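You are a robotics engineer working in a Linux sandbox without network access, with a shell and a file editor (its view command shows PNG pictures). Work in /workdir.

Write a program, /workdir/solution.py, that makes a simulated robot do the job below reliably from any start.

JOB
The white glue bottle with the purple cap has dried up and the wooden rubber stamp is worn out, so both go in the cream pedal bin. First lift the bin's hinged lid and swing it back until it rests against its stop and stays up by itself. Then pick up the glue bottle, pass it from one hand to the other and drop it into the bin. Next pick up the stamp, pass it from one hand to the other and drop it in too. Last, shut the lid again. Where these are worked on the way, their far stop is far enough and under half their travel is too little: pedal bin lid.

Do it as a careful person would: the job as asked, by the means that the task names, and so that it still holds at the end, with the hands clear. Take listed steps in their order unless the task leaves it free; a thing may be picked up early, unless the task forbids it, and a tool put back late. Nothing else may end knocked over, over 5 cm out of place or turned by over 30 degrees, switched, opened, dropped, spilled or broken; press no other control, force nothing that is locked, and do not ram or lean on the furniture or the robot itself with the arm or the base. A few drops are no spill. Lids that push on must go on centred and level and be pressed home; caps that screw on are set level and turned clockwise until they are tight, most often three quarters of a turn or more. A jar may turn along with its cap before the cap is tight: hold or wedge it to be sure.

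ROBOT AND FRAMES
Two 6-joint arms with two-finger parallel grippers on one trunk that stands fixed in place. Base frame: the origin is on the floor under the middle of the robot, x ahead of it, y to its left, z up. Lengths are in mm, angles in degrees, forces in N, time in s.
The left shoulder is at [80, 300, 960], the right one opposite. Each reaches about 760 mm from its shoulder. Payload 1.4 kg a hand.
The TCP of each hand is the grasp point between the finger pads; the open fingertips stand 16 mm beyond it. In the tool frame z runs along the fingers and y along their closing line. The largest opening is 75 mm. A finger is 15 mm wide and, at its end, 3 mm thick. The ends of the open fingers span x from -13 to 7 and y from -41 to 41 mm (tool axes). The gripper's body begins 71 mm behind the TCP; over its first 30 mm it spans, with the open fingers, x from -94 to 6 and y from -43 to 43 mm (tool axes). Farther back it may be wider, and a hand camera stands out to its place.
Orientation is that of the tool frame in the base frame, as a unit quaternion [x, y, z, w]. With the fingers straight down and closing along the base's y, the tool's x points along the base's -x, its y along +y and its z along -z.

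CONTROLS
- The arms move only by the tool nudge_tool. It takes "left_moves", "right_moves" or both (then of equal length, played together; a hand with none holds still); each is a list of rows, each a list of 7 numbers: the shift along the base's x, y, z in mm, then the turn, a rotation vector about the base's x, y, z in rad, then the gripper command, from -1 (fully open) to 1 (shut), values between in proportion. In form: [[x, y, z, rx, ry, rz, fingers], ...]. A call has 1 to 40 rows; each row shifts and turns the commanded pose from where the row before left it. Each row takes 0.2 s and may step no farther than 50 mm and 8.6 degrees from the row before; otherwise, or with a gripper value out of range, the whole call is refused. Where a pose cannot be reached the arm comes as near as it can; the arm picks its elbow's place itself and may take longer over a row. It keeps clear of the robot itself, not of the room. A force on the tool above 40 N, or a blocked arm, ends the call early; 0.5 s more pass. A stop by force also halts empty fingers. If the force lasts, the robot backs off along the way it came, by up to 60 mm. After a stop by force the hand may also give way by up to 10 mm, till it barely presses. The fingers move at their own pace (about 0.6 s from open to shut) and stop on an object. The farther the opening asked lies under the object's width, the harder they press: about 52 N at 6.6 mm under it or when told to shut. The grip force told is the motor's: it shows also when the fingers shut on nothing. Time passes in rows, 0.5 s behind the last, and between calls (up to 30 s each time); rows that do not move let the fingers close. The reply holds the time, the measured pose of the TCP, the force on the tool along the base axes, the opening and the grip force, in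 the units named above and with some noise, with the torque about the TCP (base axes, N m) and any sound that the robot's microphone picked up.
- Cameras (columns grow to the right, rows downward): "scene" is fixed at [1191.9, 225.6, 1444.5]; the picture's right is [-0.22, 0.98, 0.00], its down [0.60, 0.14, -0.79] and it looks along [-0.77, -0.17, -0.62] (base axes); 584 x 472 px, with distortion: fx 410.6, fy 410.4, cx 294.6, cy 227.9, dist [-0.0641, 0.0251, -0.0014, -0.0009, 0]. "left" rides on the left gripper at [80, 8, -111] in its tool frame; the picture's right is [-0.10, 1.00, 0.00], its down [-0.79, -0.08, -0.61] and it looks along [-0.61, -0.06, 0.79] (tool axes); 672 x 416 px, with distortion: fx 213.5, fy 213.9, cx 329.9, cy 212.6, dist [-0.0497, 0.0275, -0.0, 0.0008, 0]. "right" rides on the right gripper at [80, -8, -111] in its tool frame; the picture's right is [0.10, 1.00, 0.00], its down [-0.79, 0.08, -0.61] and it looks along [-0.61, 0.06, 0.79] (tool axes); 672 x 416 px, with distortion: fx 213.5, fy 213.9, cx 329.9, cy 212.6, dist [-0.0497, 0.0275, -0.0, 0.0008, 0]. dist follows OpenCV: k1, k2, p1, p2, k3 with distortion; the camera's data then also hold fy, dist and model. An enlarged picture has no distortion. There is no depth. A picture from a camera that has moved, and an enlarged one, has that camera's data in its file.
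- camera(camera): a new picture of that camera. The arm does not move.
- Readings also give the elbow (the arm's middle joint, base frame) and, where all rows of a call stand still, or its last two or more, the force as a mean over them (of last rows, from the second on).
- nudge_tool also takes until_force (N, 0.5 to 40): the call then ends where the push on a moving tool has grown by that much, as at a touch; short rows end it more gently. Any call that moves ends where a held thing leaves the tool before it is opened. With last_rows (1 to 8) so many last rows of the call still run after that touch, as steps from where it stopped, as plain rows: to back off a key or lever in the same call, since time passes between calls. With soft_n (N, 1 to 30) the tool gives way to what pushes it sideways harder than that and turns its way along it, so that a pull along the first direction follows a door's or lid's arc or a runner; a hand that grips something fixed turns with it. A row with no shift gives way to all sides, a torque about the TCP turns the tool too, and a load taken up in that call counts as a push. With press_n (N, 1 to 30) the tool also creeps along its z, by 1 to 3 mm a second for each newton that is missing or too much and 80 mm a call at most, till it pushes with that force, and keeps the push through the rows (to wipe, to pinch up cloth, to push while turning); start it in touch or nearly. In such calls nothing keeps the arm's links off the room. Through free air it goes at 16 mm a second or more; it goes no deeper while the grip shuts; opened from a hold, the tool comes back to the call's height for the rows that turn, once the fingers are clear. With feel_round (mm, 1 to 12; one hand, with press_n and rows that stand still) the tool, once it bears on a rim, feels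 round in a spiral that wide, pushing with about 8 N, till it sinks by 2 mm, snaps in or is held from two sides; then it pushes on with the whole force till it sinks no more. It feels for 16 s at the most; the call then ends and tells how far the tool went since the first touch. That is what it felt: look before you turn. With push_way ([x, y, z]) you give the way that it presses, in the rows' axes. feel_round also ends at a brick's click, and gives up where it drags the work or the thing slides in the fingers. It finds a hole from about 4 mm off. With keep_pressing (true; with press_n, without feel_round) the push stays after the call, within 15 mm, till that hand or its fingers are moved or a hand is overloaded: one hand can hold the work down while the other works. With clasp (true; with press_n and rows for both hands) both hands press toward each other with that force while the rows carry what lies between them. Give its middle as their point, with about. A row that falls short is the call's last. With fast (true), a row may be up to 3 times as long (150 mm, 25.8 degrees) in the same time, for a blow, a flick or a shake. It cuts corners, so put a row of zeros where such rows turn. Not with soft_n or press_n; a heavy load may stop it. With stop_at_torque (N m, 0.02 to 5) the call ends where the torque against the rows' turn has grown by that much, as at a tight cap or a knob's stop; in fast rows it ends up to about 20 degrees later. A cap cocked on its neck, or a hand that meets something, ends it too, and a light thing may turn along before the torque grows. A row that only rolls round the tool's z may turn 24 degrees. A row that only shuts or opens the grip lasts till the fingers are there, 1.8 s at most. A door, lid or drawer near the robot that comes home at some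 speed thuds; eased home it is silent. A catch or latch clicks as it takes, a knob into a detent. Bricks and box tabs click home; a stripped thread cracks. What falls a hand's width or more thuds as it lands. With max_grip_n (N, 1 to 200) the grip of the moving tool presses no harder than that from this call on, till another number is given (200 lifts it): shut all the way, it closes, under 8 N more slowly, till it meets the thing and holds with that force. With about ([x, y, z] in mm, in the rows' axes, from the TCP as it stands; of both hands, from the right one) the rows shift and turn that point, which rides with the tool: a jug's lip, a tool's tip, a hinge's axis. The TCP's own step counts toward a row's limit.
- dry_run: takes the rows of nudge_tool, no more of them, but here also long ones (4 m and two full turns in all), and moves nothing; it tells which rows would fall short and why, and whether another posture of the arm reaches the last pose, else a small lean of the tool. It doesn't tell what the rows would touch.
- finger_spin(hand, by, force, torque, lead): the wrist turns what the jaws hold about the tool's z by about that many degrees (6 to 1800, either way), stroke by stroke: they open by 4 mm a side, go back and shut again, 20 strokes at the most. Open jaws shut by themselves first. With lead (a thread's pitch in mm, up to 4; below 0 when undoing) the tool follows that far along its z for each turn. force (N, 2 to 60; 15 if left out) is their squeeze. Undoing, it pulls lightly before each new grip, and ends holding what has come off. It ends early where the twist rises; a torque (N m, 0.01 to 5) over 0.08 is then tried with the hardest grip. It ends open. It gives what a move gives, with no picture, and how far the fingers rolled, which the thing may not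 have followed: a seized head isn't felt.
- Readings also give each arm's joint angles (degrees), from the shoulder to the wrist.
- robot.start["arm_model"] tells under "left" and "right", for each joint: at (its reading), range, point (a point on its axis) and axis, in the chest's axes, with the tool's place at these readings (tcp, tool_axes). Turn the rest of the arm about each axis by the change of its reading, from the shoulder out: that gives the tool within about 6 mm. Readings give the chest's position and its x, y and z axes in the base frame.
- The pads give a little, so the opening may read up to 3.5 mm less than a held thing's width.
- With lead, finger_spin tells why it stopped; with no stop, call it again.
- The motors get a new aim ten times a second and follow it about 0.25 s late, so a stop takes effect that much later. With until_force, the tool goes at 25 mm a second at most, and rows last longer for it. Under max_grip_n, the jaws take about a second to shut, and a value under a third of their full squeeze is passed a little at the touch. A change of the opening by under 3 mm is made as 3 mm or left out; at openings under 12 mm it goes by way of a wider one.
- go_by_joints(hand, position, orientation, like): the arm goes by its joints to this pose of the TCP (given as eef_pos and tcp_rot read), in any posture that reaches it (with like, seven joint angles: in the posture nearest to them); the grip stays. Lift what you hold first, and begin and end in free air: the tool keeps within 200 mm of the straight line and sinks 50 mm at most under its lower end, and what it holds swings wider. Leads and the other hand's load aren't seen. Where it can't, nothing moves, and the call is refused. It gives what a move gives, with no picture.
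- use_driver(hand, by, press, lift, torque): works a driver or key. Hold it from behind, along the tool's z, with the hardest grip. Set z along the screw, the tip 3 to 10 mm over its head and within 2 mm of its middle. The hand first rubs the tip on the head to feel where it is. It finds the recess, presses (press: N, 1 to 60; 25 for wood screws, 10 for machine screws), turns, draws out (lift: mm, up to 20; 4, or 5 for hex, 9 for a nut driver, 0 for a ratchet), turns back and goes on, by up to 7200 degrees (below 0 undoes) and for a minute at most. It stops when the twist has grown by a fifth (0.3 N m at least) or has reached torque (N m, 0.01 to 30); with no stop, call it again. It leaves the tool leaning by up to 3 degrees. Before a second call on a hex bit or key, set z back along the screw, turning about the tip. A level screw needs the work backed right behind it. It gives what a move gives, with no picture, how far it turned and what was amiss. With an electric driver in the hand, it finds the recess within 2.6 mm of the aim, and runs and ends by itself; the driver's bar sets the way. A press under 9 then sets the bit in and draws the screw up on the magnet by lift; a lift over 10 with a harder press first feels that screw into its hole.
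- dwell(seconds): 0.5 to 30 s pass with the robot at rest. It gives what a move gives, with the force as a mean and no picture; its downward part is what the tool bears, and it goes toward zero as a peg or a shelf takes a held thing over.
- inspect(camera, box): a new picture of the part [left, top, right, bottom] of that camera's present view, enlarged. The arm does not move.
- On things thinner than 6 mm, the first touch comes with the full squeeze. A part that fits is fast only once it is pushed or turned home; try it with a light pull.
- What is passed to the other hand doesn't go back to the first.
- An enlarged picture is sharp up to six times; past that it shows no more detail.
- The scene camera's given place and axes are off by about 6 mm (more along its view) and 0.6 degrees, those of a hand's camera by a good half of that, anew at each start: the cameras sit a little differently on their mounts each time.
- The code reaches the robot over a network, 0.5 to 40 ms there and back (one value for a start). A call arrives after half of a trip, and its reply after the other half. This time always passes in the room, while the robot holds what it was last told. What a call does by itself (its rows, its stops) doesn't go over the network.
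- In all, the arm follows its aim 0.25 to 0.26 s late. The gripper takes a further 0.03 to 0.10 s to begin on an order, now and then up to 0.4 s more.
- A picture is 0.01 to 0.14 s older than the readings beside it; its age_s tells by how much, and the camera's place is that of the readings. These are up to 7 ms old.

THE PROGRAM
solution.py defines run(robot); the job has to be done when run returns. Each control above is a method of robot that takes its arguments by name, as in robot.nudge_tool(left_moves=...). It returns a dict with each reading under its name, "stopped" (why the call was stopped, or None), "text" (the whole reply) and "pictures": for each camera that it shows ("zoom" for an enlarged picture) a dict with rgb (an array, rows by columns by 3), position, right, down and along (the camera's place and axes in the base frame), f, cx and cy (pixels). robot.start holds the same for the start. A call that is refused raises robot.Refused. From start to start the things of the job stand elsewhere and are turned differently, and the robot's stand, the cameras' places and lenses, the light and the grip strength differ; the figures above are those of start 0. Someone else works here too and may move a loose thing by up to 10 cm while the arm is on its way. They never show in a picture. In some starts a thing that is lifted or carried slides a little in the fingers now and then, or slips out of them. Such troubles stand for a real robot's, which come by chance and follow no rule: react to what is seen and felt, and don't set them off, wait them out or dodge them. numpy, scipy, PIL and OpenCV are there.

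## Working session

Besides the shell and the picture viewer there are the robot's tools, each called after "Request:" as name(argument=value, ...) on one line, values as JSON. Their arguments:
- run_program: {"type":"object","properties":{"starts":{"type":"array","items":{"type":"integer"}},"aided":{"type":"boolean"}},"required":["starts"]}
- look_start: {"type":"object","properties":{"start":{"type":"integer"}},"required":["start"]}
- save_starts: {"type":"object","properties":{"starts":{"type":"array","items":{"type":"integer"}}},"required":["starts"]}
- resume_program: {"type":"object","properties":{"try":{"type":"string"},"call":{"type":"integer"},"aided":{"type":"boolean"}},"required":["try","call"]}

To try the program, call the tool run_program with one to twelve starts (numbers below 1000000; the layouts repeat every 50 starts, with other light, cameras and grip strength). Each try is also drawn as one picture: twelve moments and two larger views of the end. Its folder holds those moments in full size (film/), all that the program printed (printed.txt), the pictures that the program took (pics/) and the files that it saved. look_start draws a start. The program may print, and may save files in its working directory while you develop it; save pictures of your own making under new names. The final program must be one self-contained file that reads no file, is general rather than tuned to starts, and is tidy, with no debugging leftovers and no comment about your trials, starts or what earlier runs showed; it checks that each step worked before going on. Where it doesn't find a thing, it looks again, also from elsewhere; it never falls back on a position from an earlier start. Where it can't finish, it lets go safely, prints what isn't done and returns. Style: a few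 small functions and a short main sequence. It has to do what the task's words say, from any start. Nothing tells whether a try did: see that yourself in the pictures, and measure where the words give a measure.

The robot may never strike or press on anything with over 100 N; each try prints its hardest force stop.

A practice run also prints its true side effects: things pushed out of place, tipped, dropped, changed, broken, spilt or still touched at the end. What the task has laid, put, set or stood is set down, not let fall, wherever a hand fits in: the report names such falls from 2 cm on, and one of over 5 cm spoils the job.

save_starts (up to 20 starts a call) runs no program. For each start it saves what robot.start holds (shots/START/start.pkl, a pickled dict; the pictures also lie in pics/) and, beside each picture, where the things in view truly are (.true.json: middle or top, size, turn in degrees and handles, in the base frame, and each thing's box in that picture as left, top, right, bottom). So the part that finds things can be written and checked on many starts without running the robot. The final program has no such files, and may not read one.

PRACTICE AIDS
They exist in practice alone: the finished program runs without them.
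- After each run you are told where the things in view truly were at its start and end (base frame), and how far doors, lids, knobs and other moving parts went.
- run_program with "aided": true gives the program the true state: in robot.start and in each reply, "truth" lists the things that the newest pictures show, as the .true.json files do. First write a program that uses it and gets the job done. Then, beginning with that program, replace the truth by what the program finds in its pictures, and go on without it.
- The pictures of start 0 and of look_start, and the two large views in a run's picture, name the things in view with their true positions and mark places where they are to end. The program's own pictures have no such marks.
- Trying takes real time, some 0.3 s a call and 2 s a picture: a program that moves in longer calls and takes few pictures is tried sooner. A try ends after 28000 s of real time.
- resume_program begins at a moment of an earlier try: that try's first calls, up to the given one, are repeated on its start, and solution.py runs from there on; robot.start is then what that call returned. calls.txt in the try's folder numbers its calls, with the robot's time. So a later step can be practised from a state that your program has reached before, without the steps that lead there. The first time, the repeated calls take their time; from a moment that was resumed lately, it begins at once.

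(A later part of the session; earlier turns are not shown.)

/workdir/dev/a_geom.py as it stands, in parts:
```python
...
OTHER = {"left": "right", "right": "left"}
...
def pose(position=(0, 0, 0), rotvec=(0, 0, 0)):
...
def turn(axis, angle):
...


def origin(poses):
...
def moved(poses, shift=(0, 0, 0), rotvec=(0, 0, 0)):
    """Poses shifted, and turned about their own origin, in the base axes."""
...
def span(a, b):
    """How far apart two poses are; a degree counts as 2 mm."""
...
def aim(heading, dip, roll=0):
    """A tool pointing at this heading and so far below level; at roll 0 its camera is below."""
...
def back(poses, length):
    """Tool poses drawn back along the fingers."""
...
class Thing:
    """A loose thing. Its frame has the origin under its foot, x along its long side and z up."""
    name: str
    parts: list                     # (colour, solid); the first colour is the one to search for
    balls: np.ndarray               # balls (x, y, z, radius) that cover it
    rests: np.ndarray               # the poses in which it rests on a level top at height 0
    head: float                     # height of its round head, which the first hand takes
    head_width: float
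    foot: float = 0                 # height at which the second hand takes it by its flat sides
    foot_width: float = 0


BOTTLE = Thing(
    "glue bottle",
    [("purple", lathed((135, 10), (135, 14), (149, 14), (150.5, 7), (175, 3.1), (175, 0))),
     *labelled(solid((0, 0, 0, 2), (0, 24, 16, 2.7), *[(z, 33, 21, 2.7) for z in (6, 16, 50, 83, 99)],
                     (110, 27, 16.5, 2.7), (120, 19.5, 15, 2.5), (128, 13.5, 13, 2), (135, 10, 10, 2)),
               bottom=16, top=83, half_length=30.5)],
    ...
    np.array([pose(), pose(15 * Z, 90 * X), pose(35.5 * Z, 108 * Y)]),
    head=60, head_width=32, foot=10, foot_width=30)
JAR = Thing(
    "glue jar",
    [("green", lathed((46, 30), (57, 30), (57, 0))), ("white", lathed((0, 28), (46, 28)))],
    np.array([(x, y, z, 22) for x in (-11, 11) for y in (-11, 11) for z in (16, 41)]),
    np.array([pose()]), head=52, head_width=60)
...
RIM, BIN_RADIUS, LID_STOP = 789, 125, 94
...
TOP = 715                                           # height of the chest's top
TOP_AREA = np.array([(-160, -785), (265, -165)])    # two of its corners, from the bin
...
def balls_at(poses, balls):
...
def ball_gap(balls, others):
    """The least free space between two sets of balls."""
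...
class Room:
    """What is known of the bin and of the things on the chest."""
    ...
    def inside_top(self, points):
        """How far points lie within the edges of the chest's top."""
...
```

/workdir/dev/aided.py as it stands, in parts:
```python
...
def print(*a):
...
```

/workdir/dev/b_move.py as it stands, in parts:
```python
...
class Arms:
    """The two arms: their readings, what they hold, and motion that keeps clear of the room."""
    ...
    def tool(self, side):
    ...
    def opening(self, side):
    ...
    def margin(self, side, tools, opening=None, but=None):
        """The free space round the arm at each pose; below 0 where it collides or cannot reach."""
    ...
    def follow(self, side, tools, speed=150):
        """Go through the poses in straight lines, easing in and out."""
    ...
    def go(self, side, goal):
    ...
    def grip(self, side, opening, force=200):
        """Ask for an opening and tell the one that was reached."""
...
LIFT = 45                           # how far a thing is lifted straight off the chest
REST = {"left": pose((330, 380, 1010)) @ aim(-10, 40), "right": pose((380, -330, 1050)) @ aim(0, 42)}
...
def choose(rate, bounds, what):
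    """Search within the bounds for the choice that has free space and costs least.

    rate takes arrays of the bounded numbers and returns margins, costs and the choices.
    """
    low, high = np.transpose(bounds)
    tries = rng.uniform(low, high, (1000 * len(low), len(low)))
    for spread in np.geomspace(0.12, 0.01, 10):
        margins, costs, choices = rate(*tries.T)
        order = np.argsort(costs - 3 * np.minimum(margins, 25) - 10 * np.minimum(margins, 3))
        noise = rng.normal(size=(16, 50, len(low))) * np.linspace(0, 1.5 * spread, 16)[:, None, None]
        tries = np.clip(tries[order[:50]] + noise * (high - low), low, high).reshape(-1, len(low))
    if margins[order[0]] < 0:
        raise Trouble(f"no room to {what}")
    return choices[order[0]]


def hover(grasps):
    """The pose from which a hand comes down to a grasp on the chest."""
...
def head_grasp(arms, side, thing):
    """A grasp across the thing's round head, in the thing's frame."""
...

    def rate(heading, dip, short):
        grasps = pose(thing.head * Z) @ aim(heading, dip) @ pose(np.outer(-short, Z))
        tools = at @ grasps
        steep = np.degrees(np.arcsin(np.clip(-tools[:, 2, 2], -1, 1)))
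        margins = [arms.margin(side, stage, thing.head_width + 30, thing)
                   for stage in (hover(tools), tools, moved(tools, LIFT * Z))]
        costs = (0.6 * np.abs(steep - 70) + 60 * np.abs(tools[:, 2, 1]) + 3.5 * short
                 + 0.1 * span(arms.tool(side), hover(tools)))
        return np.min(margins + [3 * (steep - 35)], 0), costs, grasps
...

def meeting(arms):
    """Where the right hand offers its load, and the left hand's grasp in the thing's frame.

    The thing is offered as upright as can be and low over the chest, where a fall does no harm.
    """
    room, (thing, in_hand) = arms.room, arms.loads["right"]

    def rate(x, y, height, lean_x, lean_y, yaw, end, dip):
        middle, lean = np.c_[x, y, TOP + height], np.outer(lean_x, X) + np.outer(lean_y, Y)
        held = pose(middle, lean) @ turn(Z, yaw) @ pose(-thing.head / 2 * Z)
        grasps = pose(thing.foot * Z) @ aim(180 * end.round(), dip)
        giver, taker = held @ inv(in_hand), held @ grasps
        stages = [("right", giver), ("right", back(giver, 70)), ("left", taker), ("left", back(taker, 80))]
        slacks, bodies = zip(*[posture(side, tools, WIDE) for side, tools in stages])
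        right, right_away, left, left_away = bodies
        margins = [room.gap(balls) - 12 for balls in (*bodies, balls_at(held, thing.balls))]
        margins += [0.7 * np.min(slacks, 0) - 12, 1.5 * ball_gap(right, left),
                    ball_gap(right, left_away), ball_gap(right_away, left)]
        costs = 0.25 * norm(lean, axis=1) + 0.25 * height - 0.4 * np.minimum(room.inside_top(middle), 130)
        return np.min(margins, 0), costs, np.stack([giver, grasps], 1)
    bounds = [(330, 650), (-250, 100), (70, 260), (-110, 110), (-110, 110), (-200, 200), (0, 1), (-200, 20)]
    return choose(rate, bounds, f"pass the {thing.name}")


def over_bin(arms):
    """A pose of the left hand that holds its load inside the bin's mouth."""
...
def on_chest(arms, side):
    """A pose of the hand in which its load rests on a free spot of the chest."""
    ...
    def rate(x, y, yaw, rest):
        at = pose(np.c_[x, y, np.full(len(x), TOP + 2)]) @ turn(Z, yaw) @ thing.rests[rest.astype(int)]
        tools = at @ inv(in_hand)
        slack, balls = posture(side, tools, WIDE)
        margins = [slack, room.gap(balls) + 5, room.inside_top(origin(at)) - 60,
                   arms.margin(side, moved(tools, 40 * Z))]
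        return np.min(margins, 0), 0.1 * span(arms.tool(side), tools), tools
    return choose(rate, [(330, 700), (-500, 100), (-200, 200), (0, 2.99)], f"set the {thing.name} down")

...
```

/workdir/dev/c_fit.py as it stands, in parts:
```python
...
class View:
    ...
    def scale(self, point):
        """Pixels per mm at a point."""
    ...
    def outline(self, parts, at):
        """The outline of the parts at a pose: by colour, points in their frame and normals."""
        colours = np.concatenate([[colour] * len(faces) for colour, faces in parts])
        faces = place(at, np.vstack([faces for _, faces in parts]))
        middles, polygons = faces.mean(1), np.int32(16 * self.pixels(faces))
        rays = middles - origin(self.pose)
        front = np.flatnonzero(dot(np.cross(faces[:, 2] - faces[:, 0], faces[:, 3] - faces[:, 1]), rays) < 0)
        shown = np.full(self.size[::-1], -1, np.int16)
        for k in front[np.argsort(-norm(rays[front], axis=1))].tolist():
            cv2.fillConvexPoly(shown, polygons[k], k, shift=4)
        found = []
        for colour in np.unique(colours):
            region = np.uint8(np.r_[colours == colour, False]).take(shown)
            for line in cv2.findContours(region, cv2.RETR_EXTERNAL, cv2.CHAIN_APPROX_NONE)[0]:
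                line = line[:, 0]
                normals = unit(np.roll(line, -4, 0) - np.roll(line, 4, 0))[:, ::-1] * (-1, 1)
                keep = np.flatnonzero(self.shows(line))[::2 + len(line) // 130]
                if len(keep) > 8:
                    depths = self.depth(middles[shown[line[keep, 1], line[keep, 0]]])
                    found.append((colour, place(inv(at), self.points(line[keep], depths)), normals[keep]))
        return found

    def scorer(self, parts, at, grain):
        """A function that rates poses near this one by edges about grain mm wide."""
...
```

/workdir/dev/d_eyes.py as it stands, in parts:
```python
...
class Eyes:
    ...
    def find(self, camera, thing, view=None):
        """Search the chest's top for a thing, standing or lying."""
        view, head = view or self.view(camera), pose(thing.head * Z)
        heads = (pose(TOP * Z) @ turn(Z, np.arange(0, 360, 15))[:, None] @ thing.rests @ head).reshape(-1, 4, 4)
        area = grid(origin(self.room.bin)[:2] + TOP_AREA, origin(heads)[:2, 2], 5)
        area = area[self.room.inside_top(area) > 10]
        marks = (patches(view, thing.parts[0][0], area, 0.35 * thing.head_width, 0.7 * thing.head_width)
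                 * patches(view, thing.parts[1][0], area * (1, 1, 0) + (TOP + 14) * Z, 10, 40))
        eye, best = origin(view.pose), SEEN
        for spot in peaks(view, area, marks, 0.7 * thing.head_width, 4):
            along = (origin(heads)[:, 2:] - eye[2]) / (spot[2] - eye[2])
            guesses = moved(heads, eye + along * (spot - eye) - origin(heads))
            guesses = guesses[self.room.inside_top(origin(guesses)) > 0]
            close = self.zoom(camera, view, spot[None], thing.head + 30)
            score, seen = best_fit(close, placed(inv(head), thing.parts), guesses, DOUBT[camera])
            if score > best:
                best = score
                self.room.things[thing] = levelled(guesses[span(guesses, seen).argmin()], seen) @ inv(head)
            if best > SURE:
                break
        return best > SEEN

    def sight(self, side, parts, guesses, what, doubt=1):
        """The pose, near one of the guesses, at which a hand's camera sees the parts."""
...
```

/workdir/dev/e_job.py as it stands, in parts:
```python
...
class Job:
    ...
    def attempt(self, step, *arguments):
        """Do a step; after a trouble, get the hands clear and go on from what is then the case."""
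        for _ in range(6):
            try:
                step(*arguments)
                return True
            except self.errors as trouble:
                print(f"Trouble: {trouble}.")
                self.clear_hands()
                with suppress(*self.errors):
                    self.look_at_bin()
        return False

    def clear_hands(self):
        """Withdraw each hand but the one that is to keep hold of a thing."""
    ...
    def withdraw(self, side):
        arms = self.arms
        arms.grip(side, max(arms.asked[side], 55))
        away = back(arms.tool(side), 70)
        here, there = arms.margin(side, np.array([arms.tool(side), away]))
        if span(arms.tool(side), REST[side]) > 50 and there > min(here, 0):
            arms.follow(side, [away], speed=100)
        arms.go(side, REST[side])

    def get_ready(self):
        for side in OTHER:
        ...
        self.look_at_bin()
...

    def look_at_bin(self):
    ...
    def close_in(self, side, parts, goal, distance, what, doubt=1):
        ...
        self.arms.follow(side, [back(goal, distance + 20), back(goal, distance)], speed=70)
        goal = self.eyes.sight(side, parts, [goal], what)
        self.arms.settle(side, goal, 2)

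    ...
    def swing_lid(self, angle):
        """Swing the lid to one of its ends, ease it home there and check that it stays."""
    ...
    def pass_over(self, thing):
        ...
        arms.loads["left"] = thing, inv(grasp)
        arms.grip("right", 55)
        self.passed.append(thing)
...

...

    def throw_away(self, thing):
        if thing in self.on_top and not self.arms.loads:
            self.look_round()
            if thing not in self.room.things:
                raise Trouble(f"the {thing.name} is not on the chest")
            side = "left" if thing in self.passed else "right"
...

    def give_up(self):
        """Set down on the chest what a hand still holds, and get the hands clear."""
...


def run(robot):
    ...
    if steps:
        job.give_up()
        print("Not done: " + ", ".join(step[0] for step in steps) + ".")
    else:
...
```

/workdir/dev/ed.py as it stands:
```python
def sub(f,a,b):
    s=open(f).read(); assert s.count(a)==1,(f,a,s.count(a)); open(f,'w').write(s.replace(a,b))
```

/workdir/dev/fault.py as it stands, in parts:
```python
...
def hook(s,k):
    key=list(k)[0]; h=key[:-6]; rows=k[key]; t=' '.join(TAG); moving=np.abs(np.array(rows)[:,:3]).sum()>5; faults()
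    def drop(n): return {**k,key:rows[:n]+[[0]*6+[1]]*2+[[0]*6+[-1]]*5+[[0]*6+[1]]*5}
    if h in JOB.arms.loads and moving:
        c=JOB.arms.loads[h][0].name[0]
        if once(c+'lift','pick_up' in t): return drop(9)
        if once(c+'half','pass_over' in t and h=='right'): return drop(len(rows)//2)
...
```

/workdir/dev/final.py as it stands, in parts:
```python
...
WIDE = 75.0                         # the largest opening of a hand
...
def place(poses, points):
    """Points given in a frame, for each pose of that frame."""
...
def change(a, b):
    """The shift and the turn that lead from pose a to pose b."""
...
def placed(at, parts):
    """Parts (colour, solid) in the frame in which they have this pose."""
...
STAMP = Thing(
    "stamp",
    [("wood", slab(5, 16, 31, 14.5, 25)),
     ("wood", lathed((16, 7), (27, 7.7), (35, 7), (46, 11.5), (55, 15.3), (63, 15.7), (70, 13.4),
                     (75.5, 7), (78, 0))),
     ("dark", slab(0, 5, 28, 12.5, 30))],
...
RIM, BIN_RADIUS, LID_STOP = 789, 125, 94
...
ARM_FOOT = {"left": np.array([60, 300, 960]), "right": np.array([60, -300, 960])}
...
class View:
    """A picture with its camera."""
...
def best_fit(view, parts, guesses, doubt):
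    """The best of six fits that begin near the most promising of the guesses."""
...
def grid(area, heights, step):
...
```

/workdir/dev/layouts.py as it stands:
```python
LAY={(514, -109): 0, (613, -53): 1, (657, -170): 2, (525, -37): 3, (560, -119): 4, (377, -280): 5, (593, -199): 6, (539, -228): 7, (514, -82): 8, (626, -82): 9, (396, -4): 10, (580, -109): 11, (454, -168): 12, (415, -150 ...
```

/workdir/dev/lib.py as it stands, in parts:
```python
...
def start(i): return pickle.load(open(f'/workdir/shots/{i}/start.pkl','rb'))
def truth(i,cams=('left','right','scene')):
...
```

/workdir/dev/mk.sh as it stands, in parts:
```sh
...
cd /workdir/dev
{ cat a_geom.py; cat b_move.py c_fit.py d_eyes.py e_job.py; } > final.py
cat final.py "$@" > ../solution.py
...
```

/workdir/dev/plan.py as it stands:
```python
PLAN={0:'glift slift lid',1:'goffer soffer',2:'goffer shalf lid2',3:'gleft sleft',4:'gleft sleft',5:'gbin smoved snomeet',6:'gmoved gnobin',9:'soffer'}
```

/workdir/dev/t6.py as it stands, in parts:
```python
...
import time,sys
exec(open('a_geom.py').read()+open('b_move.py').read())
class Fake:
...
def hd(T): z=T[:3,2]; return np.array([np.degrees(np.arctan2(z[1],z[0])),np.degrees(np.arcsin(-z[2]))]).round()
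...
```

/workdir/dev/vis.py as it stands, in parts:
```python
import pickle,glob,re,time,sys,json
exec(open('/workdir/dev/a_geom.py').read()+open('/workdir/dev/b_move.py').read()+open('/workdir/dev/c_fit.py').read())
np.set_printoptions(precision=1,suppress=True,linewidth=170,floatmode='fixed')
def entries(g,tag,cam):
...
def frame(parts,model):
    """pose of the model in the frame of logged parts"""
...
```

View /workdir/view/a.png

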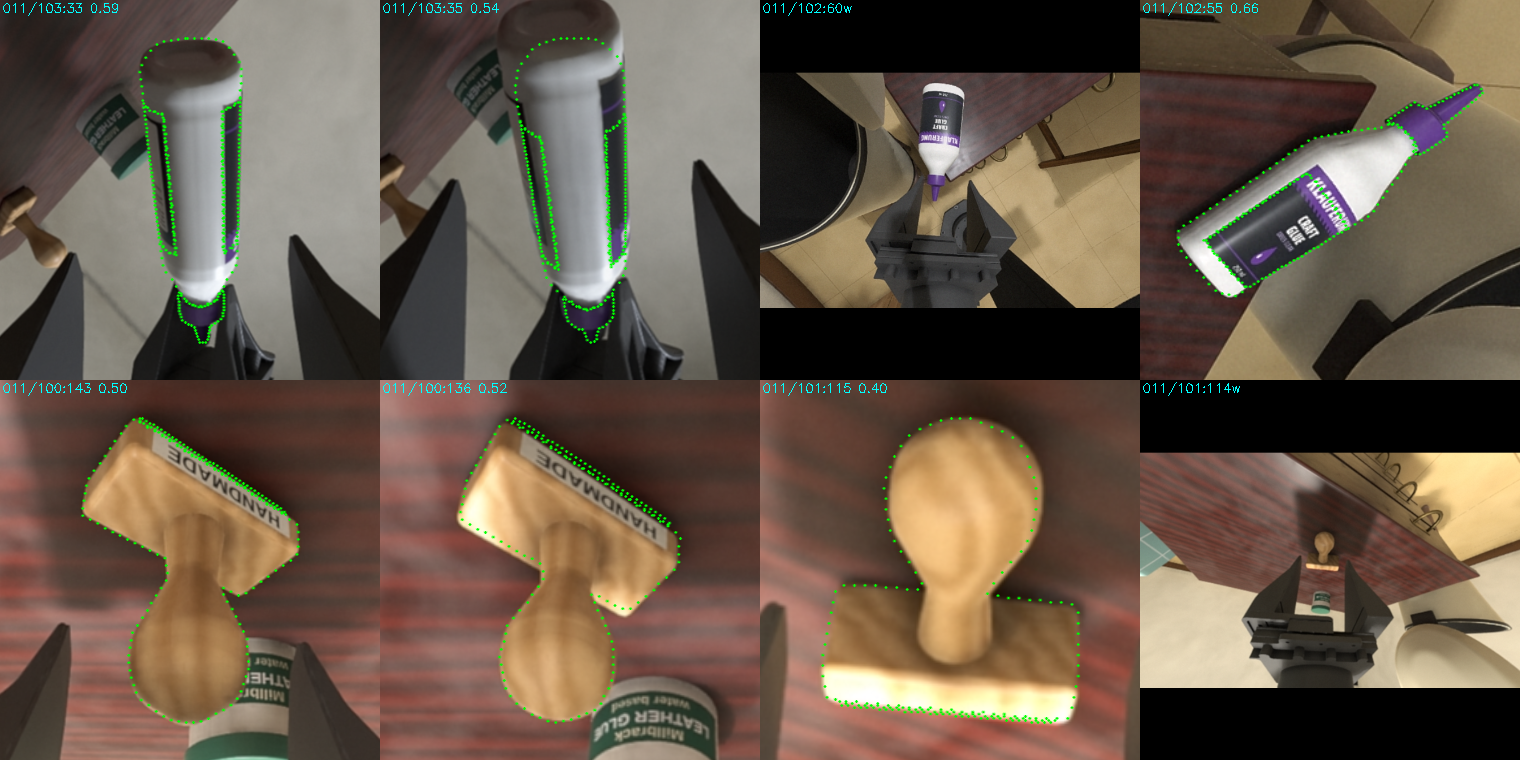

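```bash
cd /workdir/dev && cat > v13.py <<'E'
exec(open('vis.py').read())
R={}; P=STAMP.parts
V={'old':P,'nodark':P[:2]}
n=0
for e in entries(sys.argv[1],'stamp','rightz|scenez|leftz'):
    t=e['tag']
    if not e['fits'] or e['fits'][0]['parts'][0][0]!='wood': continue
    n+=1
    if e['cam']=='scenez' and n%5: continue
    kind=('look' if 'look_in' in t else 'close' if 'close_in' in t else 'find')+e['cam']
    f=e['fits'][0]; v=View(e['pic'],e['err']); M=frame(f['parts'],P); T=e['truth']['rubber stamp']
    row=[]
    for sc,a in ((f['score'],f['at']),best_fit(v,placed(M,P[:2]),f['guesses'],f['doubt'])):
        row+=[sc,norm(place(a@M,39*Z)[0]-T['centre'])]
    R.setdefault((kind,bool(min(row[1],row[3])<25)),[]).append(row+[norm(place(a@M,60*Z)-place(f['at']@M,60*Z))])
np.set_printoptions(precision=2)
for k,x in sorted(R.items()): x=np.array(x); print(k,len(x),'med',np.median(x,0),'min',x.min(0)[[0,2]],'max',x.max(0)[[0,2,4]])
E
(OMP_NUM_THREADS=1 python3 v13.py '011*' > /tmp/a.txt &  OMP_NUM_THREADS=1 python3 v13.py '010*t5?,010*t64' > /tmp/b.txt; wait); cat /tmp/a.txt; echo; cat /tmp/b.txt;  grep -h -A2 "^  drop_in_bin" ../runs/01*/dbg.txt | awk '$2=="left"{printf "%s ",$3} /drop_in/&&!/FIT/{printf "| "}'
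```

```text
('closeleftz', True) 2 med [ 0.63 23.00  0.62 25.13  5.26] min [0.62 0.61] max [0.63 0.63 5.49]
('closerightz', True) 12 med [0.51 3.16 0.57 3.67 0.97] min [0.44 0.47] max [0.71 0.71 6.22]
('findrightz', False) 30 med [ 0.23 53.49  0.28 51.40 19.72] min [0.11 0.17] max [  0.51   0.43 110.66]
('findrightz', True) 37 med [ 0.43 14.68  0.42 15.43  7.20] min [0.22 0.20] max [ 0.68  0.68 72.88]
('findscenez', False) 29 med [  0.19 153.32   0.20 178.95  16.61] min [0.07 0.12] max [ 0.28  0.25 86.62]
('findscenez', True) 17 med [ 0.39 18.94  0.43 14.61  5.77] min [0.11 0.15] max [ 0.65  0.68 87.95]
('lookrightz', True) 10 med [0.64 2.05 0.65 2.08 1.31] min [0.40 0.39] max [0.66 0.65 6.39]

('closeleftz', False) 2 med [ 0.62 41.26  0.63 39.85  3.92] min [0.62 0.62] max [0.63 0.65 4.78]
('closeleftz', True) 10 med [ 0.64 20.96  0.65 20.36  4.22] min [0.61 0.59] max [ 0.67  0.69 13.12]
('closerightz', True) 14 med [0.57 5.62 0.64 5.57 1.14] min [0.48 0.51] max [0.75 0.75 5.02]
('findrightz', False) 7 med [ 0.24 33.59  0.25 40.21  7.67] min [0.20 0.23] max [ 0.42  0.31 20.58]
('findrightz', True) 10 med [0.54 7.25 0.60 7.86 1.66] min [0.31 0.22] max [ 0.71  0.72 51.60]
('findscenez', False) 7 med [  0.17 189.40   0.20 184.04  27.60] min [0.12 0.14] max [ 0.23  0.22 73.51]
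('findscenez', True) 9 med [ 0.55 18.26  0.47 18.98  5.11] min [0.21 0.29] max [ 0.59  0.61 10.75]
('lookrightz', True) 6 med [0.52 5.50 0.55 6.50 1.87] min [0.47 0.50] max [0.69 0.69 5.51]
| 33 | 28 | 40 5 | 31 | 39 | 37 | 35 | 33 | 33 | 31 | 32 | 32 | 40 15 | 30 | 36 | 30 | 40 3 | 30 | 25 | 28 | 40 9 | 33 | 36 | 31 | 29 | 33 | 35 | 14 | 1 | | | | | 14 | 35 | | | | | | | 28 
```

```bash
cd /workdir/dev && cp c_fit.py old/c_fit_011.py && python3 - <<'E'
from ed import sub
sub('c_fit.py','''        found = []
        for colour in np.unique(colours):
            region = np.uint8(np.r_[colours == colour, False]).take(shown)
''','''        found, sliver = [], np.ones((int(2 * self.scale(middles.mean(0))) | 1,) * 2, np.uint8)
        for colour in np.unique(colours):
            region = np.uint8(np.r_[colours == colour, False]).take(shown)
            region = cv2.morphologyEx(region, cv2.MORPH_OPEN, sliver)
''')
E
cat > v12.py <<'E'
exec(open('vis.py').read())
R={}
for e in entries(sys.argv[1],sys.argv[2],'rightz|leftz|scenez'):
    t=e['tag']
    if not e['fits'] or e['fits'][0]['score']<.38: continue
    kind=re.search('(look_in|close_in|drop_in|find ).*',t)
    if not kind: continue
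    kind=kind[0]
    if len(R.get(kind,[]))>25: continue
    f=e['fits'][0]; v=View(e['pic'],e['err'])
    s,at=best_fit(v,f['parts'],f['guesses'],f['doubt']); 
    R.setdefault(kind,[]).append([f['score'],s,*[v.scorer(f['parts'],at,g)(at[None])[0] for g in (1.2,1.8)],norm(change(at,f['at'])[0])])
np.set_printoptions(precision=2)
for k,x in sorted(R.items()): x=np.array(x); print(k,len(x),'med',np.median(x,0),'min',x.min(0)[:4],'max',x.max(0)[4].round())
E
(OMP_NUM_THREADS=1 python3 v12.py '011*' '(lid|bottle)$' > /tmp/a.txt &  OMP_NUM_THREADS=1 python3 v12.py '011*,010*59' 'stamp$|stamp look_in' > /tmp/b.txt; wait); cat /tmp/a.txt; cat /tmp/b.txt
```

```text
close_in left 20 lid 18 med [0.63 0.64 0.67 0.68 0.88] min [0.61 0.61 0.64 0.66] max 10.0
close_in left 55 glue bottle 14 med [0.55 0.56 0.61 0.63 2.05] min [0.44 0.38 0.42 0.48] max 24.0
close_in right 10 glue bottle 20 med [0.65 0.67 0.68 0.69 1.09] min [0.55 0.55 0.56 0.54] max 17.0
drop_in_bin glue bottle 4 med [0.60 0.60 0.63 0.65 2.32] min [0.52 0.52 0.53 0.55] max 6.0
find right glue bottle 22 med [0.62 0.64 0.65 0.65 2.07] min [0.39 0.36 0.35 0.32] max 24.0
find scene glue bottle 20 med [0.60 0.66 0.69 0.68 3.30] min [0.53 0.54 0.56 0.56] max 8.0
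close_in left 55 stamp 4 med [0.63 0.64 0.65 0.63 1.46] min [0.62 0.62 0.63 0.62] max 5.0
close_in right 10 stamp 14 med [0.50 0.56 0.58 0.57 0.90] min [0.44 0.47 0.51 0.53] max 6.0
drop_in_bin stamp 2 med [0.51 0.52 0.56 0.61 2.25] min [0.48 0.52 0.55 0.60] max 4.0
find right stamp 25 med [0.49 0.49 0.52 0.52 3.66] min [0.40 0.17 0.20 0.22] max 66.0
find scene stamp 26 med [0.56 0.54 0.54 0.54 2.30] min [0.38 0.18 0.20 0.21] max 70.0
look_in_hand right 11 med [0.64 0.65 0.70 0.71 0.70] min [0.40 0.40 0.44 0.46] max 5.0
```

```bash
cd /workdir/dev && python3 - <<'E'
from ed import sub
sub('a_geom.py','''    foot_width: float = 0
''','''    foot_width: float = 0
    skew: float = 0                 # how far from square to its axis the fingers may close on the head
''')
sub('a_geom.py','foot=10, foot_width=30)','foot=10, foot_width=30, skew=20)')
sub('b_move.py','margins[order[0]] < 0:','margins[order[0]] < -5:')
s=open('b_move.py').read()
a=s.index('    def rate(heading, dip, short)'); b=s.index('def meeting')
s=s[:a]+'''    def rate(heading, dip, skew, short):
        grasps = (pose(thing.head * Z) @ turn(Z, heading) @ turn(X, skew) @ aim(0, dip)
                  @ pose(np.outer(-short, Z)))
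        tools = at @ grasps
        steep = np.degrees(np.arcsin(np.clip(-tools[:, 2, 2], -1, 1)))
        margins = [arms.margin(side, stage, thing.head_width + 30, thing)
                   for stage in (hover(tools), tools, moved(tools, LIFT * Z))]
        costs = (0.6 * np.abs(steep - 70) + 60 * np.abs(tools[:, 2, 1]) + np.abs(skew) + 3.5 * short
                 + 0.1 * span(arms.tool(side), hover(tools)))
        return np.min(margins + [3 * (steep - 30)], 0), costs, grasps
    bounds = [(-200, 200), (-30, 230), (-thing.skew, thing.skew), (0, 9)]
    return choose(rate, bounds, f"grasp the {thing.name}")


'''+s[b:]
open('b_move.py','w').write(s)
sub('d_eyes.py','''        area = grid(origin(self.room.bin)[:2] + TOP_AREA, origin(heads)[:2, 2], 5)
        area = area[self.room.inside_top(area) > 10]
''','''        area = grid(origin(self.room.bin)[:2] + TOP_AREA + [[-50], [50]], origin(heads)[:2, 2], 5)
''')
sub('d_eyes.py','''            guesses = guesses[self.room.inside_top(origin(guesses)) > 0]
''','''            guesses = guesses[self.room.inside_top(origin(back(guesses, 0.6 * thing.head))) > -10]
            if not len(guesses):
                continue
''')
E
cat > t9.py <<'E'
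exec(open('t6.py').read().split('for i in map')[0])
side=sys.argv[1]; r2=np.random.default_rng(3)
for k in range(int(sys.argv[2])):
    i=k%20; T=truth(i); room=Room(); f=Fake(start(i)); a=Arms(f,room); th=(BOTTLE,STAMP)[(k+k//20)%2]
    room.bin=pose([*T['pedal bin']['centre'][:2],RIM]); room.lid_angle=94
    for t,n in ((STAMP,'rubber stamp'),(JAR,'glue jar')):
        if t is not th: room.things[t]=pose([*T[n]['centre'][:2],TOP],T[n]['yaw']*Z)
    for h in OTHER: a.follow(h,[REST[h]])
    while 1:
        at=turn(Z,r2.uniform(0,360))@th.rests[r2.choice(3,p=(.15,.75,.1))]; c=np.r_[origin(room.bin)[:2]+(-20,-350)+r2.normal(0,70,2),TOP]
        at=moved(at,c-place(at,th.head/2*Z)[0]*(1,1,0))
        if room.inside_top(c)>30 and all(ball_gap(balls_at(at,th.balls),balls_at(p,t.balls))>0 for t,p in room.things.items()): break
    room.things[th]=at; out=[k,th.name[0],c[:2].round(),hd(at)]
    try:
        g=head_grasp(a,side,th); out+=['pick',hd(at@g),'m',a.margin(side,at@g,th.head_width+30,th).round(),'short',(th.head-g[2,3]).round()]; a.go(side,hover(at@g)); a.follow(side,[moved(at@g,LIFT*Z)]); a.grip(side,0); a.loads[side]=(th,inv(g)); del room.things[th]
        if side=='right':
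            gi,gr=meeting(a); H=gi@inv(g); out+=['meet',origin(H).round(),room.inside_top(origin(H)).round()]; a.go('right',gi); a.go('left',back(H@gr,80))
        else: d=over_bin(a); a.go('left',moved(d,135*Z))
        if len(sys.argv)>3: print(*out)
    except Trouble as e: print(*out,'FAIL',e)
E
(OMP_NUM_THREADS=1 python3 t9.py right 60 > /tmp/a.txt &  OMP_NUM_THREADS=1 python3 t9.py left 60 > /tmp/b.txt; wait); cat /tmp/a.txt; echo; cat /tmp/b.txt
```

```text
2 g [ 637. -194.] [12. -0.] FAIL no room to grasp the glue bottle
14 g [ 568. -132.] [-20.  -0.] FAIL no room to grasp the glue bottle
15 s [638. -77.] [17. -0.] FAIL no room to grasp the stamp
20 s [693. -78.] [116.  -0.] FAIL no room to grasp the stamp
25 g [ 415. -213.] [103.  -0.] pick [103.  70.] m 6.0 short 0.0 FAIL no room to pass the glue bottle
31 g [591. -28.] [70. -0.] FAIL no room to grasp the glue bottle
33 g [519. -67.] [112.  -0.] pick [89. 51.] m 3.0 short 5.0 FAIL no room to pass the glue bottle
50 g [407.  49.] [106.  -0.] pick [82. 51.] m 1.0 short 4.0 FAIL no room to pass the glue bottle
53 s [585. -73.] [16. 18.] FAIL no room to grasp the stamp
58 g [674. -65.] [19. -0.] FAIL no room to grasp the glue bottle

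2 g [ 637. -194.] [12. -0.] FAIL no room to grasp the glue bottle
3 s [ 558. -165.] [ 1. 18.] FAIL no room to grasp the stamp
4 g [ 408. -200.] [-79.  -0.] FAIL no room to grasp the glue bottle
9 s [ 506. -195.] [52. -0.] FAIL no room to grasp the stamp
11 s [ 568. -146.] [54. -0.] FAIL no room to grasp the stamp
13 s [570. -99.] [-16.  -0.] FAIL no room to grasp the stamp
14 g [ 568. -132.] [-20.  -0.] FAIL no room to grasp the glue bottle
15 s [638. -77.] [17. -0.] FAIL no room to grasp the stamp
16 g [470. -45.] [-19.  -0.] FAIL no room to grasp the glue bottle
19 s [ 452. -236.] [-147.   -0.] FAIL no room to grasp the stamp
20 s [693. -78.] [116.  -0.] FAIL no room to grasp the stamp
22 s [ 531. -262.] [  0. -90.] FAIL no room to grasp the stamp
23 g [ 580. -129.] [-9. -0.] FAIL no room to grasp the glue bottle
24 s [ 480. -287.] [59. -0.] FAIL no room to grasp the stamp
26 s [ 630. -208.] [-27.  -0.] FAIL no room to grasp the stamp
31 g [591. -28.] [70. -0.] FAIL no room to grasp the glue bottle
36 s [ 584. -111.] [-80.  -0.] FAIL no room to grasp the stamp
37 g [ 569. -101.] [-62.  -0.] FAIL no room to grasp the glue bottle
39 g [ 511. -193.] [ 7. -0.] FAIL no room to grasp the glue bottle
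43 s [ 572. -119.] [-53.  18.] FAIL no room to grasp the stamp
46 g [ 629. -138.] [-21.  -0.] FAIL no room to grasp the glue bottle
47 s [ 610. -114.] [-82.  -0.] FAIL no room to grasp the stamp
51 s [ 523. -337.] [-86.  -0.] FAIL no room to grasp the stamp
52 g [ 389. -274.] [-73.  -0.] FAIL no room to grasp the glue bottle
53 s [585. -73.] [16. 18.] FAIL no room to grasp the stamp
56 g [ 447. -220.] [-80.  -0.] FAIL no room to grasp the glue bottle
57 s [ 492. -247.] [-10.  -0.] FAIL no room to grasp the stamp
58 g [674. -65.] [19. -0.] FAIL no room to grasp the glue bottle
59 s [ 545. -228.] [-125.   -0.] FAIL no room to grasp the stamp<string>:13: RuntimeWarning: invalid value encountered in arcsin
<string>:13: RuntimeWarning: invalid value encountered in arcsin
```

```bash
cd /workdir/dev && python3 - <<'E'
from ed import sub
sub('b_move.py','''        costs = 0.25 * norm(lean, axis=1) + 0.25 * height - 0.4 * np.minimum(room.inside_top(middle), 130)
''','''        costs = (0.25 * norm(lean, axis=1) + 0.25 * height + 0.1 * norm(middle - ARM_FOOT["left"], axis=1)
                 - 0.4 * np.minimum(room.inside_top(middle), 130))
''')
sub('e_job.py','''        goal = self.eyes.sight(side, parts, [goal], what)
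        self.arms.settle''','''        goal = self.eyes.sight(side, parts, [goal], what, doubt=0.5)
        self.arms.settle''')
sub('e_job.py','''        """Do a step; after a trouble, get the hands clear and go on from what is then the case."""
        for _ in range(6):
''','''        """Do a step; after a trouble, get the hands clear and go on from what is then the case.

        After every second trouble, and so after the last, a held thing is set down as well.
        """
        for afresh in (False, True) * 3:
''')
sub('e_job.py','''                with suppress(*self.errors):
                    self.look_at_bin()
''','''                with suppress(*self.errors):
                    if afresh:
                        self.set_down()
                    self.look_at_bin()
''')
s=open('e_job.py').read()
a=s.index('    def give_up'); b=s.index('def run')
s=s[:a].rstrip()+'\n\n\n'+s[b:]
s=s.replace('        job.give_up()\n','')
s=s.replace('''    def get_ready(self):''','''    def set_down(self):
        """Lower a held thing until the soft arm rests it on the chest, and let go."""
        for side in list(self.arms.loads):
            goal = on_chest(self.arms, side)
            self.arms.go(side, moved(goal, LIFT * Z))
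            with suppress(Trouble):
                self.arms.follow(side, [moved(goal, -12 * Z)], speed=30)
            self.withdraw(side)

    def get_ready(self):''')
open('e_job.py','w').write(s)
sub('b_move.py','moved(tools, 40 * Z)','moved(tools, LIFT * Z)')
sub('e_job.py','arms.grip(side, max(arms.asked[side], 55))','arms.grip(side, WIDE if arms.opening(side) > 35 > arms.asked[side] else max(arms.asked[side], 55))')
sub('e_job.py','''    def throw_away(self, thing):
''','''    def throw_away(self, thing):
        if self.room.lid_angle == 0:
            self.set_down()
            self.swing_lid(LID_STOP)
''')
sub('spy.py','give_up','set_down')
sub('fault.py',"def drop(n): return {**k,key:rows[:n]+[[0]*6+[1]]*2+[[0]*6+[-1]]*5+[[0]*6+[1]]*5}",
"""def drop(n):
        R=[list(r) for r in rows]+[[0]*6+[1] for _ in range(max(0,n+12-len(rows)))]
        for r in R[n:n+6]: r[6]=-1
        return {**k,key:R}""")
E
sed -n '/def withdraw/,/def get_ready/p' e_job.py
```

```text
    def withdraw(self, side):
        arms = self.arms
        arms.grip(side, WIDE if arms.opening(side) > 35 > arms.asked[side] else max(arms.asked[side], 55))
        away = back(arms.tool(side), 70)
        here, there = arms.margin(side, np.array([arms.tool(side), away]))
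        if span(arms.tool(side), REST[side]) > 50 and there > min(here, 0):
            arms.follow(side, [away], speed=100)
        arms.go(side, REST[side])

    def set_down(self):
        """Lower a held thing until the soft arm rests it on the chest, and let go."""
        for side in list(self.arms.loads):
            goal = on_chest(self.arms, side)
            self.arms.go(side, moved(goal, LIFT * Z))
            with suppress(Trouble):
                self.arms.follow(side, [moved(goal, -12 * Z)], speed=30)
            self.withdraw(side)

    def get_ready(self):
```

```bash
cd /workdir/dev && python3 - <<'E'
from ed import sub
sub('e_job.py','arms.grip(side, WIDE if arms.opening(side) > 35 > arms.asked[side] else max(arms.asked[side], 55))','arms.grip(side, max(arms.asked[side], 60))')
sub('e_job.py','arms.grip("right", 55)','arms.grip("right", 60)')
sub('e_job.py','''        for side in list(self.arms.loads):
            goal = on_chest(self.arms, side)
''','''        for side, (thing, in_hand) in list(self.arms.loads.items()):
            goal = on_chest(self.arms, side)
''')
sub('e_job.py','''speed=30)
''','''speed=30)
            self.room.things[thing] = goal @ in_hand
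''')
sub('b_move.py','''        return np.min(margins, 0), 0.1 * span(arms.tool(side), tools), tools
''','''        return np.min(margins, 0), 30 * rest + 0.1 * span(REST[side], tools), tools
''')
E
echo "PLAN={0:'glift shalf',2:'goffer shalf',3:'gleft sleft',4:'gleft sleft',7:'ghalf soffer lid lid2',8:'gnobin',9:'soffer',10:'gleft sleft'}" > plan.py; ./mk.sh spy.py layouts.py plan.py fault.py
```

```text
1006 final.py
```

Request:
run_program(starts=[150,152,153,154,157,158,159,160], aided=true)

```text
start 150: the program ran to its end; ended at 363 s after 229 calls; force stops 0; side effects: none; picture: runs/012_start150/film.png
truly, at the start (base frame, mm): pedal bin lid middle [590.0, 221.0, 803.0], turned to -0.0 degrees (shut 0.0, open 94.0); glue bottle middle [514.0, -109.0, 802.0], turned -162.0 degrees; rubber stamp middle [617.0, -227.0, 754.0], turned -130.0 degrees; top chest drawer middle [581.0, -269.0, 608.0], slid to 0.0 (shut 0.0, open 290.0); glue jar lid middle [720.0, -210.0, 767.0], turned -90.0 degrees; glue jar middle [720.0, -210.0, 742.0], turned -90.0 degrees; pedal bin middle [590.0, 220.0, 612.0], turned 180.0 degrees
truly, at the end (base frame, mm): pedal bin lid middle [590.0, 217.0, 803.0], turned to -0.0 degrees (shut 0.0, open 94.0)
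truly, parts that move: pedal bin lid turns from 0 (shut) to 94 (open) degrees: -0 at the start, -0 to 94 on the way, -0 at the end; top chest drawer slides from 0 (shut) to 290 (open) mm: 0 at the start, 0 to 0 on the way, 0 at the end; pedal turns from 0 (shut) to 6 (open) degrees: -0 at the start, -0 to -0 on the way, -0 at the end; second chest drawer slides from 0 (shut) to 290 (open) mm: 0 at the start, 0 to 0 on the way, 0 at the end
Trouble: the glue bottle slipped out of the right hand.
Trouble: the stamp slipped out of the right hand.
The glue bottle and the stamp are in the bin and its lid is shut.

start 152: the program ran to its end; ended at 511 s after 329 calls; force stops 1, the hardest at 41 N; side effects: none; picture: runs/012_start152/film.png
truly, at the start (base frame, mm): pedal bin lid middle [590.0, 171.0, 803.0], turned to -0.0 degrees (shut 0.0, open 94.0); glue bottle middle [657.0, -170.0, 802.0], turned -61.0 degrees; rubber stamp middle [533.0, -291.0, 754.0], turned -35.0 degrees; top chest drawer middle [581.0, -319.0, 608.0], slid to 0.0 (shut 0.0, open 290.0); glue jar lid middle [720.0, -260.0, 767.0], turned -90.0 degrees; glue jar middle [720.0, -260.0, 742.0], turned -90.0 degrees; pedal bin middle [590.0, 170.0, 612.0], turned 180.0 degrees
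truly, at the end (base frame, mm): pedal bin lid middle [589.0, 170.0, 803.0], turned to -0.0 degrees (shut 0.0, open 94.0); glue jar lid middle [720.0, -260.0, 767.0], turned -90.0 degrees
truly, parts that move: pedal bin lid turns from 0 (shut) to 94 (open) degrees: -0 at the start, -0 to 94 on the way, -0 at the end; top chest drawer slides from 0 (shut) to 290 (open) mm: 0 at the start, 0 to 0 on the way, 0 at the end; pedal turns from 0 (shut) to 6 (open) degrees: -0 at the start, -0 to -0 on the way, -0 at the end; second chest drawer slides from 0 (shut) to 290 (open) mm: 0 at the start, 0 to 0 on the way, 0 at the end
Trouble: the glue bottle slipped out of the right hand.
Trouble: the glue bottle slipped out of the right hand.
Trouble: the glue bottle slipped out of the right hand.
Trouble: the stamp slipped out of the right hand.
Trouble: the left hand does not see the stamp where it should be.
The glue bottle and the stamp are in the bin and its lid is shut.

start 153: the program ran to its end; ended at 253 s after 158 calls; force stops 0; side effects: none; picture: runs/012_start153/film.png
truly, at the start (base frame, mm): pedal bin lid middle [540.0, 221.0, 803.0], turned to -0.0 degrees (shut 0.0, open 94.0); glue bottle middle [525.0, -37.0, 802.0], turned 149.0 degrees; rubber stamp middle [630.0, -339.0, 754.0], turned 106.0 degrees; top chest drawer middle [531.0, -269.0, 608.0], slid to 0.0 (shut 0.0, open 290.0); glue jar lid middle [670.0, -210.0, 767.0], turned -90.0 degrees; glue jar middle [670.0, -210.0, 742.0], turned -90.0 degrees; pedal bin middle [540.0, 220.0, 612.0], turned 180.0 degrees; second chest drawer middle [531.0, -269.0, 465.0], slid to 0.0 (shut 0.0, open 290.0); pedal middle [540.0, 370.0, 479.0], turned to -0.0 degrees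 (shut 0.0, open 6.0)
truly, at the end (base frame, mm): pedal bin lid middle [537.0, 219.0, 803.0], turned to -0.0 degrees (shut 0.0, open 94.0); glue bottle middle [556.0, -149.0, 736.0], turned 2.0 degrees; rubber stamp middle [427.0, -53.0, 737.0], turned -51.0 degrees; glue jar lid middle [670.0, -210.0, 767.0], turned -90.0 degrees
truly, parts that move: pedal bin lid turns from 0 (shut) to 94 (open) degrees: -0 at the start, -0 to 94 on the way, -0 at the end; top chest drawer slides from 0 (shut) to 290 (open) mm: 0 at the start, 0 to 0 on the way, 0 at the end; second chest drawer slides from 0 (shut) to 290 (open) mm: 0 at the start, 0 to 0 on the way, 0 at the end; pedal turns from 0 (shut) to 6 (open) degrees: -0 at the start, -0 to -0 on the way, -0 at the end
Trouble: the glue bottle slipped out of the left hand.
Trouble: the stamp slipped out of the left hand.
The glue bottle and the stamp are in the bin and its lid is shut.

start 154: the program ran to its end; ended at 378 s after 240 calls; force stops 0; side effects: none; picture: runs/012_start154/film.png
truly, at the start (base frame, mm): pedal bin lid middle [490.0, 171.0, 803.0], turned to -0.0 degrees (shut 0.0, open 94.0); glue bottle middle [560.0, -119.0, 802.0], turned -149.0 degrees; rubber stamp middle [367.0, -442.0, 754.0], turned 160.0 degrees; glue jar lid middle [620.0, -260.0, 767.0], turned -90.0 degrees; glue jar middle [620.0, -260.0, 742.0], turned -90.0 degrees; top chest drawer middle [481.0, -319.0, 608.0], slid to 0.0 (shut 0.0, open 290.0); pedal bin middle [490.0, 170.0, 612.0], turned 180.0 degrees; pedal middle [490.0, 320.0, 479.0], turned to -0.0 degrees (shut 0.0, open 6.0); second chest drawer middle [481.0, -319.0, 465.0], slid to 0.0 (shut 0.0, open 290.0)
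truly, at the end (base frame, mm): pedal bin lid middle [495.0, 175.0, 803.0], turned to -0.0 degrees (shut 0.0, open 94.0); rubber stamp middle [532.0, -148.0, 731.0], turned 9.0 degrees; glue jar lid middle [620.0, -260.0, 767.0], turned -90.0 degrees; glue jar middle [620.0, -260.0, 742.0], turned -90.0 degrees
truly, parts that move: pedal bin lid turns from 0 (shut) to 94 (open) degrees: -0 at the start, -0 to 94 on the way, -0 at the end; top chest drawer slides from 0 (shut) to 290 (open) mm: 0 at the start, 0 to 0 on the way, 0 at the end; pedal turns from 0 (shut) to 6 (open) degrees: -0 at the start, -0 to -0 on the way, -0 at the end; second chest drawer slides from 0 (shut) to 290 (open) mm: 0 at the start, 0 to 0 on the way, 0 at the end
Trouble: the glue bottle slipped out of the left hand.
Trouble: the fingers missed the head of the glue bottle.
Trouble: the stamp slipped out of the left hand.
The glue bottle and the stamp are in the bin and its lid is shut.

start 157: the program ran to its end; ended at 452 s after 286 calls; force stops 0; side effects: none; picture: runs/012_start157/film.png
truly, at the start (base frame, mm): pedal bin lid middle [540.0, 221.0, 803.0], turned to -0.0 degrees (shut 0.0, open 94.0); glue bottle middle [539.0, -228.0, 802.0], turned 110.0 degrees; rubber stamp middle [519.0, -380.0, 754.0], turned -64.0 degrees; top chest drawer middle [531.0, -269.0, 608.0], slid to 0.0 (shut 0.0, open 290.0); glue jar lid middle [670.0, -210.0, 767.0], turned -90.0 degrees; glue jar middle [670.0, -210.0, 742.0], turned -90.0 degrees; pedal bin middle [540.0, 220.0, 612.0], turned 180.0 degrees; pedal middle [540.0, 370.0, 479.0], turned to -0.0 degrees (shut 0.0, open 6.0); second chest drawer middle [531.0, -269.0, 465.0], slid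 to 0.0 (shut 0.0, open 290.0)
truly, at the end (base frame, mm): pedal bin lid middle [540.0, 221.0, 803.0], turned to -0.0 degrees (shut 0.0, open 94.0); glue jar lid middle [670.0, -210.0, 767.0], turned -90.0 degrees
truly, parts that move: pedal bin lid turns from 0 (shut) to 94 (open) degrees: -0 at the start, -0 to 94 on the way, -0 at the end; top chest drawer slides from 0 (shut) to 290 (open) mm: 0 at the start, 0 to 0 on the way, 0 at the end; pedal turns from 0 (shut) to 6 (open) degrees: -0 at the start, -0 to -0 on the way, -0 at the end; second chest drawer slides from 0 (shut) to 290 (open) mm: 0 at the start, 0 to 0 on the way, 0 at the end; third chest drawer slides from 0 (shut) to 290 (open) mm: 0 at the start, 0 to 0 on the way, 0 at the end
Trouble: the glue bottle slipped out of the right hand.
Trouble: the stamp slipped out of the right hand.
Trouble: the left hand does not see the stamp where it should be.
The glue bottle and the stamp are in the bin and its lid is shut.

start 158: the program ran to its end; ended at 210 s after 129 calls; force stops 0; side effects: none; picture: runs/012_start158/film.png
truly, at the start (base frame, mm): pedal bin lid middle [540.0, 271.0, 803.0], turned to -0.0 degrees (shut 0.0, open 94.0); glue bottle middle [514.0, -82.0, 802.0], turned 43.0 degrees; rubber stamp middle [458.0, -207.0, 754.0], turned 31.0 degrees; top chest drawer middle [531.0, -219.0, 608.0], slid to 0.0 (shut 0.0, open 290.0); glue jar lid middle [670.0, -160.0, 767.0], turned -90.0 degrees; glue jar middle [670.0, -160.0, 742.0], turned -90.0 degrees; pedal bin middle [540.0, 270.0, 612.0], turned 180.0 degrees; pedal middle [540.0, 420.0, 479.0], turned to -0.0 degrees (shut 0.0, open 6.0); second chest drawer middle [531.0,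 -219.0, 465.0], slid to 0.0 (shut 0.0, open 290.0)
truly, at the end (base frame, mm): pedal bin lid middle [541.0, 121.0, 914.0], turned to 94.0 degrees (shut 0.0, open 94.0); glue bottle middle [487.0, 23.0, 802.0], turned 30.0 degrees; rubber stamp middle [458.0, -207.0, 754.0], turned 31.0 degrees; glue jar lid middle [670.0, -160.0, 767.0], turned -90.0 degrees
truly, parts that move: pedal bin lid turns from 0 (shut) to 94 (open) degrees: -0 at the start, -0 to 94 on the way, 94 at the end; top chest drawer slides from 0 (shut) to 290 (open) mm: 0 at the start, 0 to 0 on the way, 0 at the end; pedal turns from 0 (shut) to 6 (open) degrees: -0 at the start, -0 to -0 on the way, -0 at the end; second chest drawer slides from 0 (shut) to 290 (open) mm: 0 at the start, 0 to 0 on the way, 0 at the end
Trouble: injected.
Trouble: injected.
Trouble: injected.
Trouble: injected.
Trouble: injected.
Trouble: injected.
Not done: throw the glue bottle away, throw the stamp away, shut the lid.

start 159: the program ran to its end; ended at 318 s after 193 calls; force stops 0; side effects: none; picture: runs/012_start159/film.png
truly, at the start (base frame, mm): pedal bin lid middle [540.0, 221.0, 803.0], turned to -0.0 degrees (shut 0.0, open 94.0); glue bottle middle [626.0, -82.0, 802.0], turned -149.0 degrees; rubber stamp middle [426.0, -146.0, 754.0], turned -69.0 degrees; top chest drawer middle [531.0, -269.0, 608.0], slid to 0.0 (shut 0.0, open 290.0); glue jar lid middle [670.0, -210.0, 767.0], turned -90.0 degrees; glue jar middle [670.0, -210.0, 742.0], turned -90.0 degrees; pedal bin middle [540.0, 220.0, 612.0], turned 180.0 degrees; pedal middle [540.0, 370.0, 479.0], turned to -0.0 degrees (shut 0.0, open 6.0); second chest drawer middle [531.0, -269.0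, 465.0], slid to 0.0 (shut 0.0, open 290.0)
truly, at the end (base frame, mm): pedal bin lid middle [543.0, 224.0, 803.0], turned to -0.0 degrees (shut 0.0, open 94.0); glue jar lid middle [670.0, -210.0, 767.0], turned -90.0 degrees
truly, parts that move: pedal bin lid turns from 0 (shut) to 94 (open) degrees: -0 at the start, -0 to 94 on the way, -0 at the end; top chest drawer slides from 0 (shut) to 290 (open) mm: 0 at the start, 0 to 0 on the way, 0 at the end; pedal turns from 0 (shut) to 6 (open) degrees: -0 at the start, -0 to -0 on the way, -0 at the end; second chest drawer slides from 0 (shut) to 290 (open) mm: 0 at the start, 0 to 0 on the way, 0 at the end
Trouble: the stamp slipped out of the right hand.
The glue bottle and the stamp are in the bin and its lid is shut.

start 160: the program ran to its end; ended at 260 s after 158 calls; force stops 0; side effects: none; picture: runs/012_start160/film.png
truly, at the start (base frame, mm): pedal bin lid middle [490.0, 271.0, 803.0], turned to -0.0 degrees (shut 0.0, open 94.0); glue bottle middle [396.0, -4.0, 802.0], turned -139.0 degrees; rubber stamp middle [361.0, -116.0, 754.0], turned 69.0 degrees; glue jar lid middle [620.0, -160.0, 767.0], turned -90.0 degrees; top chest drawer middle [481.0, -219.0, 608.0], slid to 0.0 (shut 0.0, open 290.0); glue jar middle [620.0, -160.0, 742.0], turned -90.0 degrees; pedal bin middle [490.0, 270.0, 612.0], turned 180.0 degrees; pedal middle [490.0, 420.0, 479.0], turned to -0.0 degrees (shut 0.0, open 6.0); second chest drawer middle [481.0, -219.0, 465.0], slid to 0.0 (shut 0.0, open 290.0)
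truly, at the end (base frame, mm): pedal bin lid middle [489.0, 269.0, 803.0], turned to -0.0 degrees (shut 0.0, open 94.0); glue bottle middle [443.0, -233.0, 747.0], turned -26.0 degrees; rubber stamp middle [496.0, -65.0, 731.0], turned -48.0 degrees; glue jar lid middle [620.0, -160.0, 767.0], turned -90.0 degrees; glue jar middle [620.0, -160.0, 742.0], turned -90.0 degrees
truly, parts that move: pedal bin lid turns from 0 (shut) to 94 (open) degrees: -0 at the start, -0 to 94 on the way, -0 at the end; top chest drawer slides from 0 (shut) to 290 (open) mm: 0 at the start, 0 to 0 on the way, 0 at the end; pedal turns from 0 (shut) to 6 (open) degrees: -0 at the start, -0 to -0 on the way, -0 at the end; second chest drawer slides from 0 (shut) to 290 (open) mm: 0 at the start, 0 to 0 on the way, 0 at the end
Trouble: the glue bottle slipped out of the left hand.
Trouble: the stamp slipped out of the left hand.
The glue bottle and the stamp are in the bin and its lid is shut.
```

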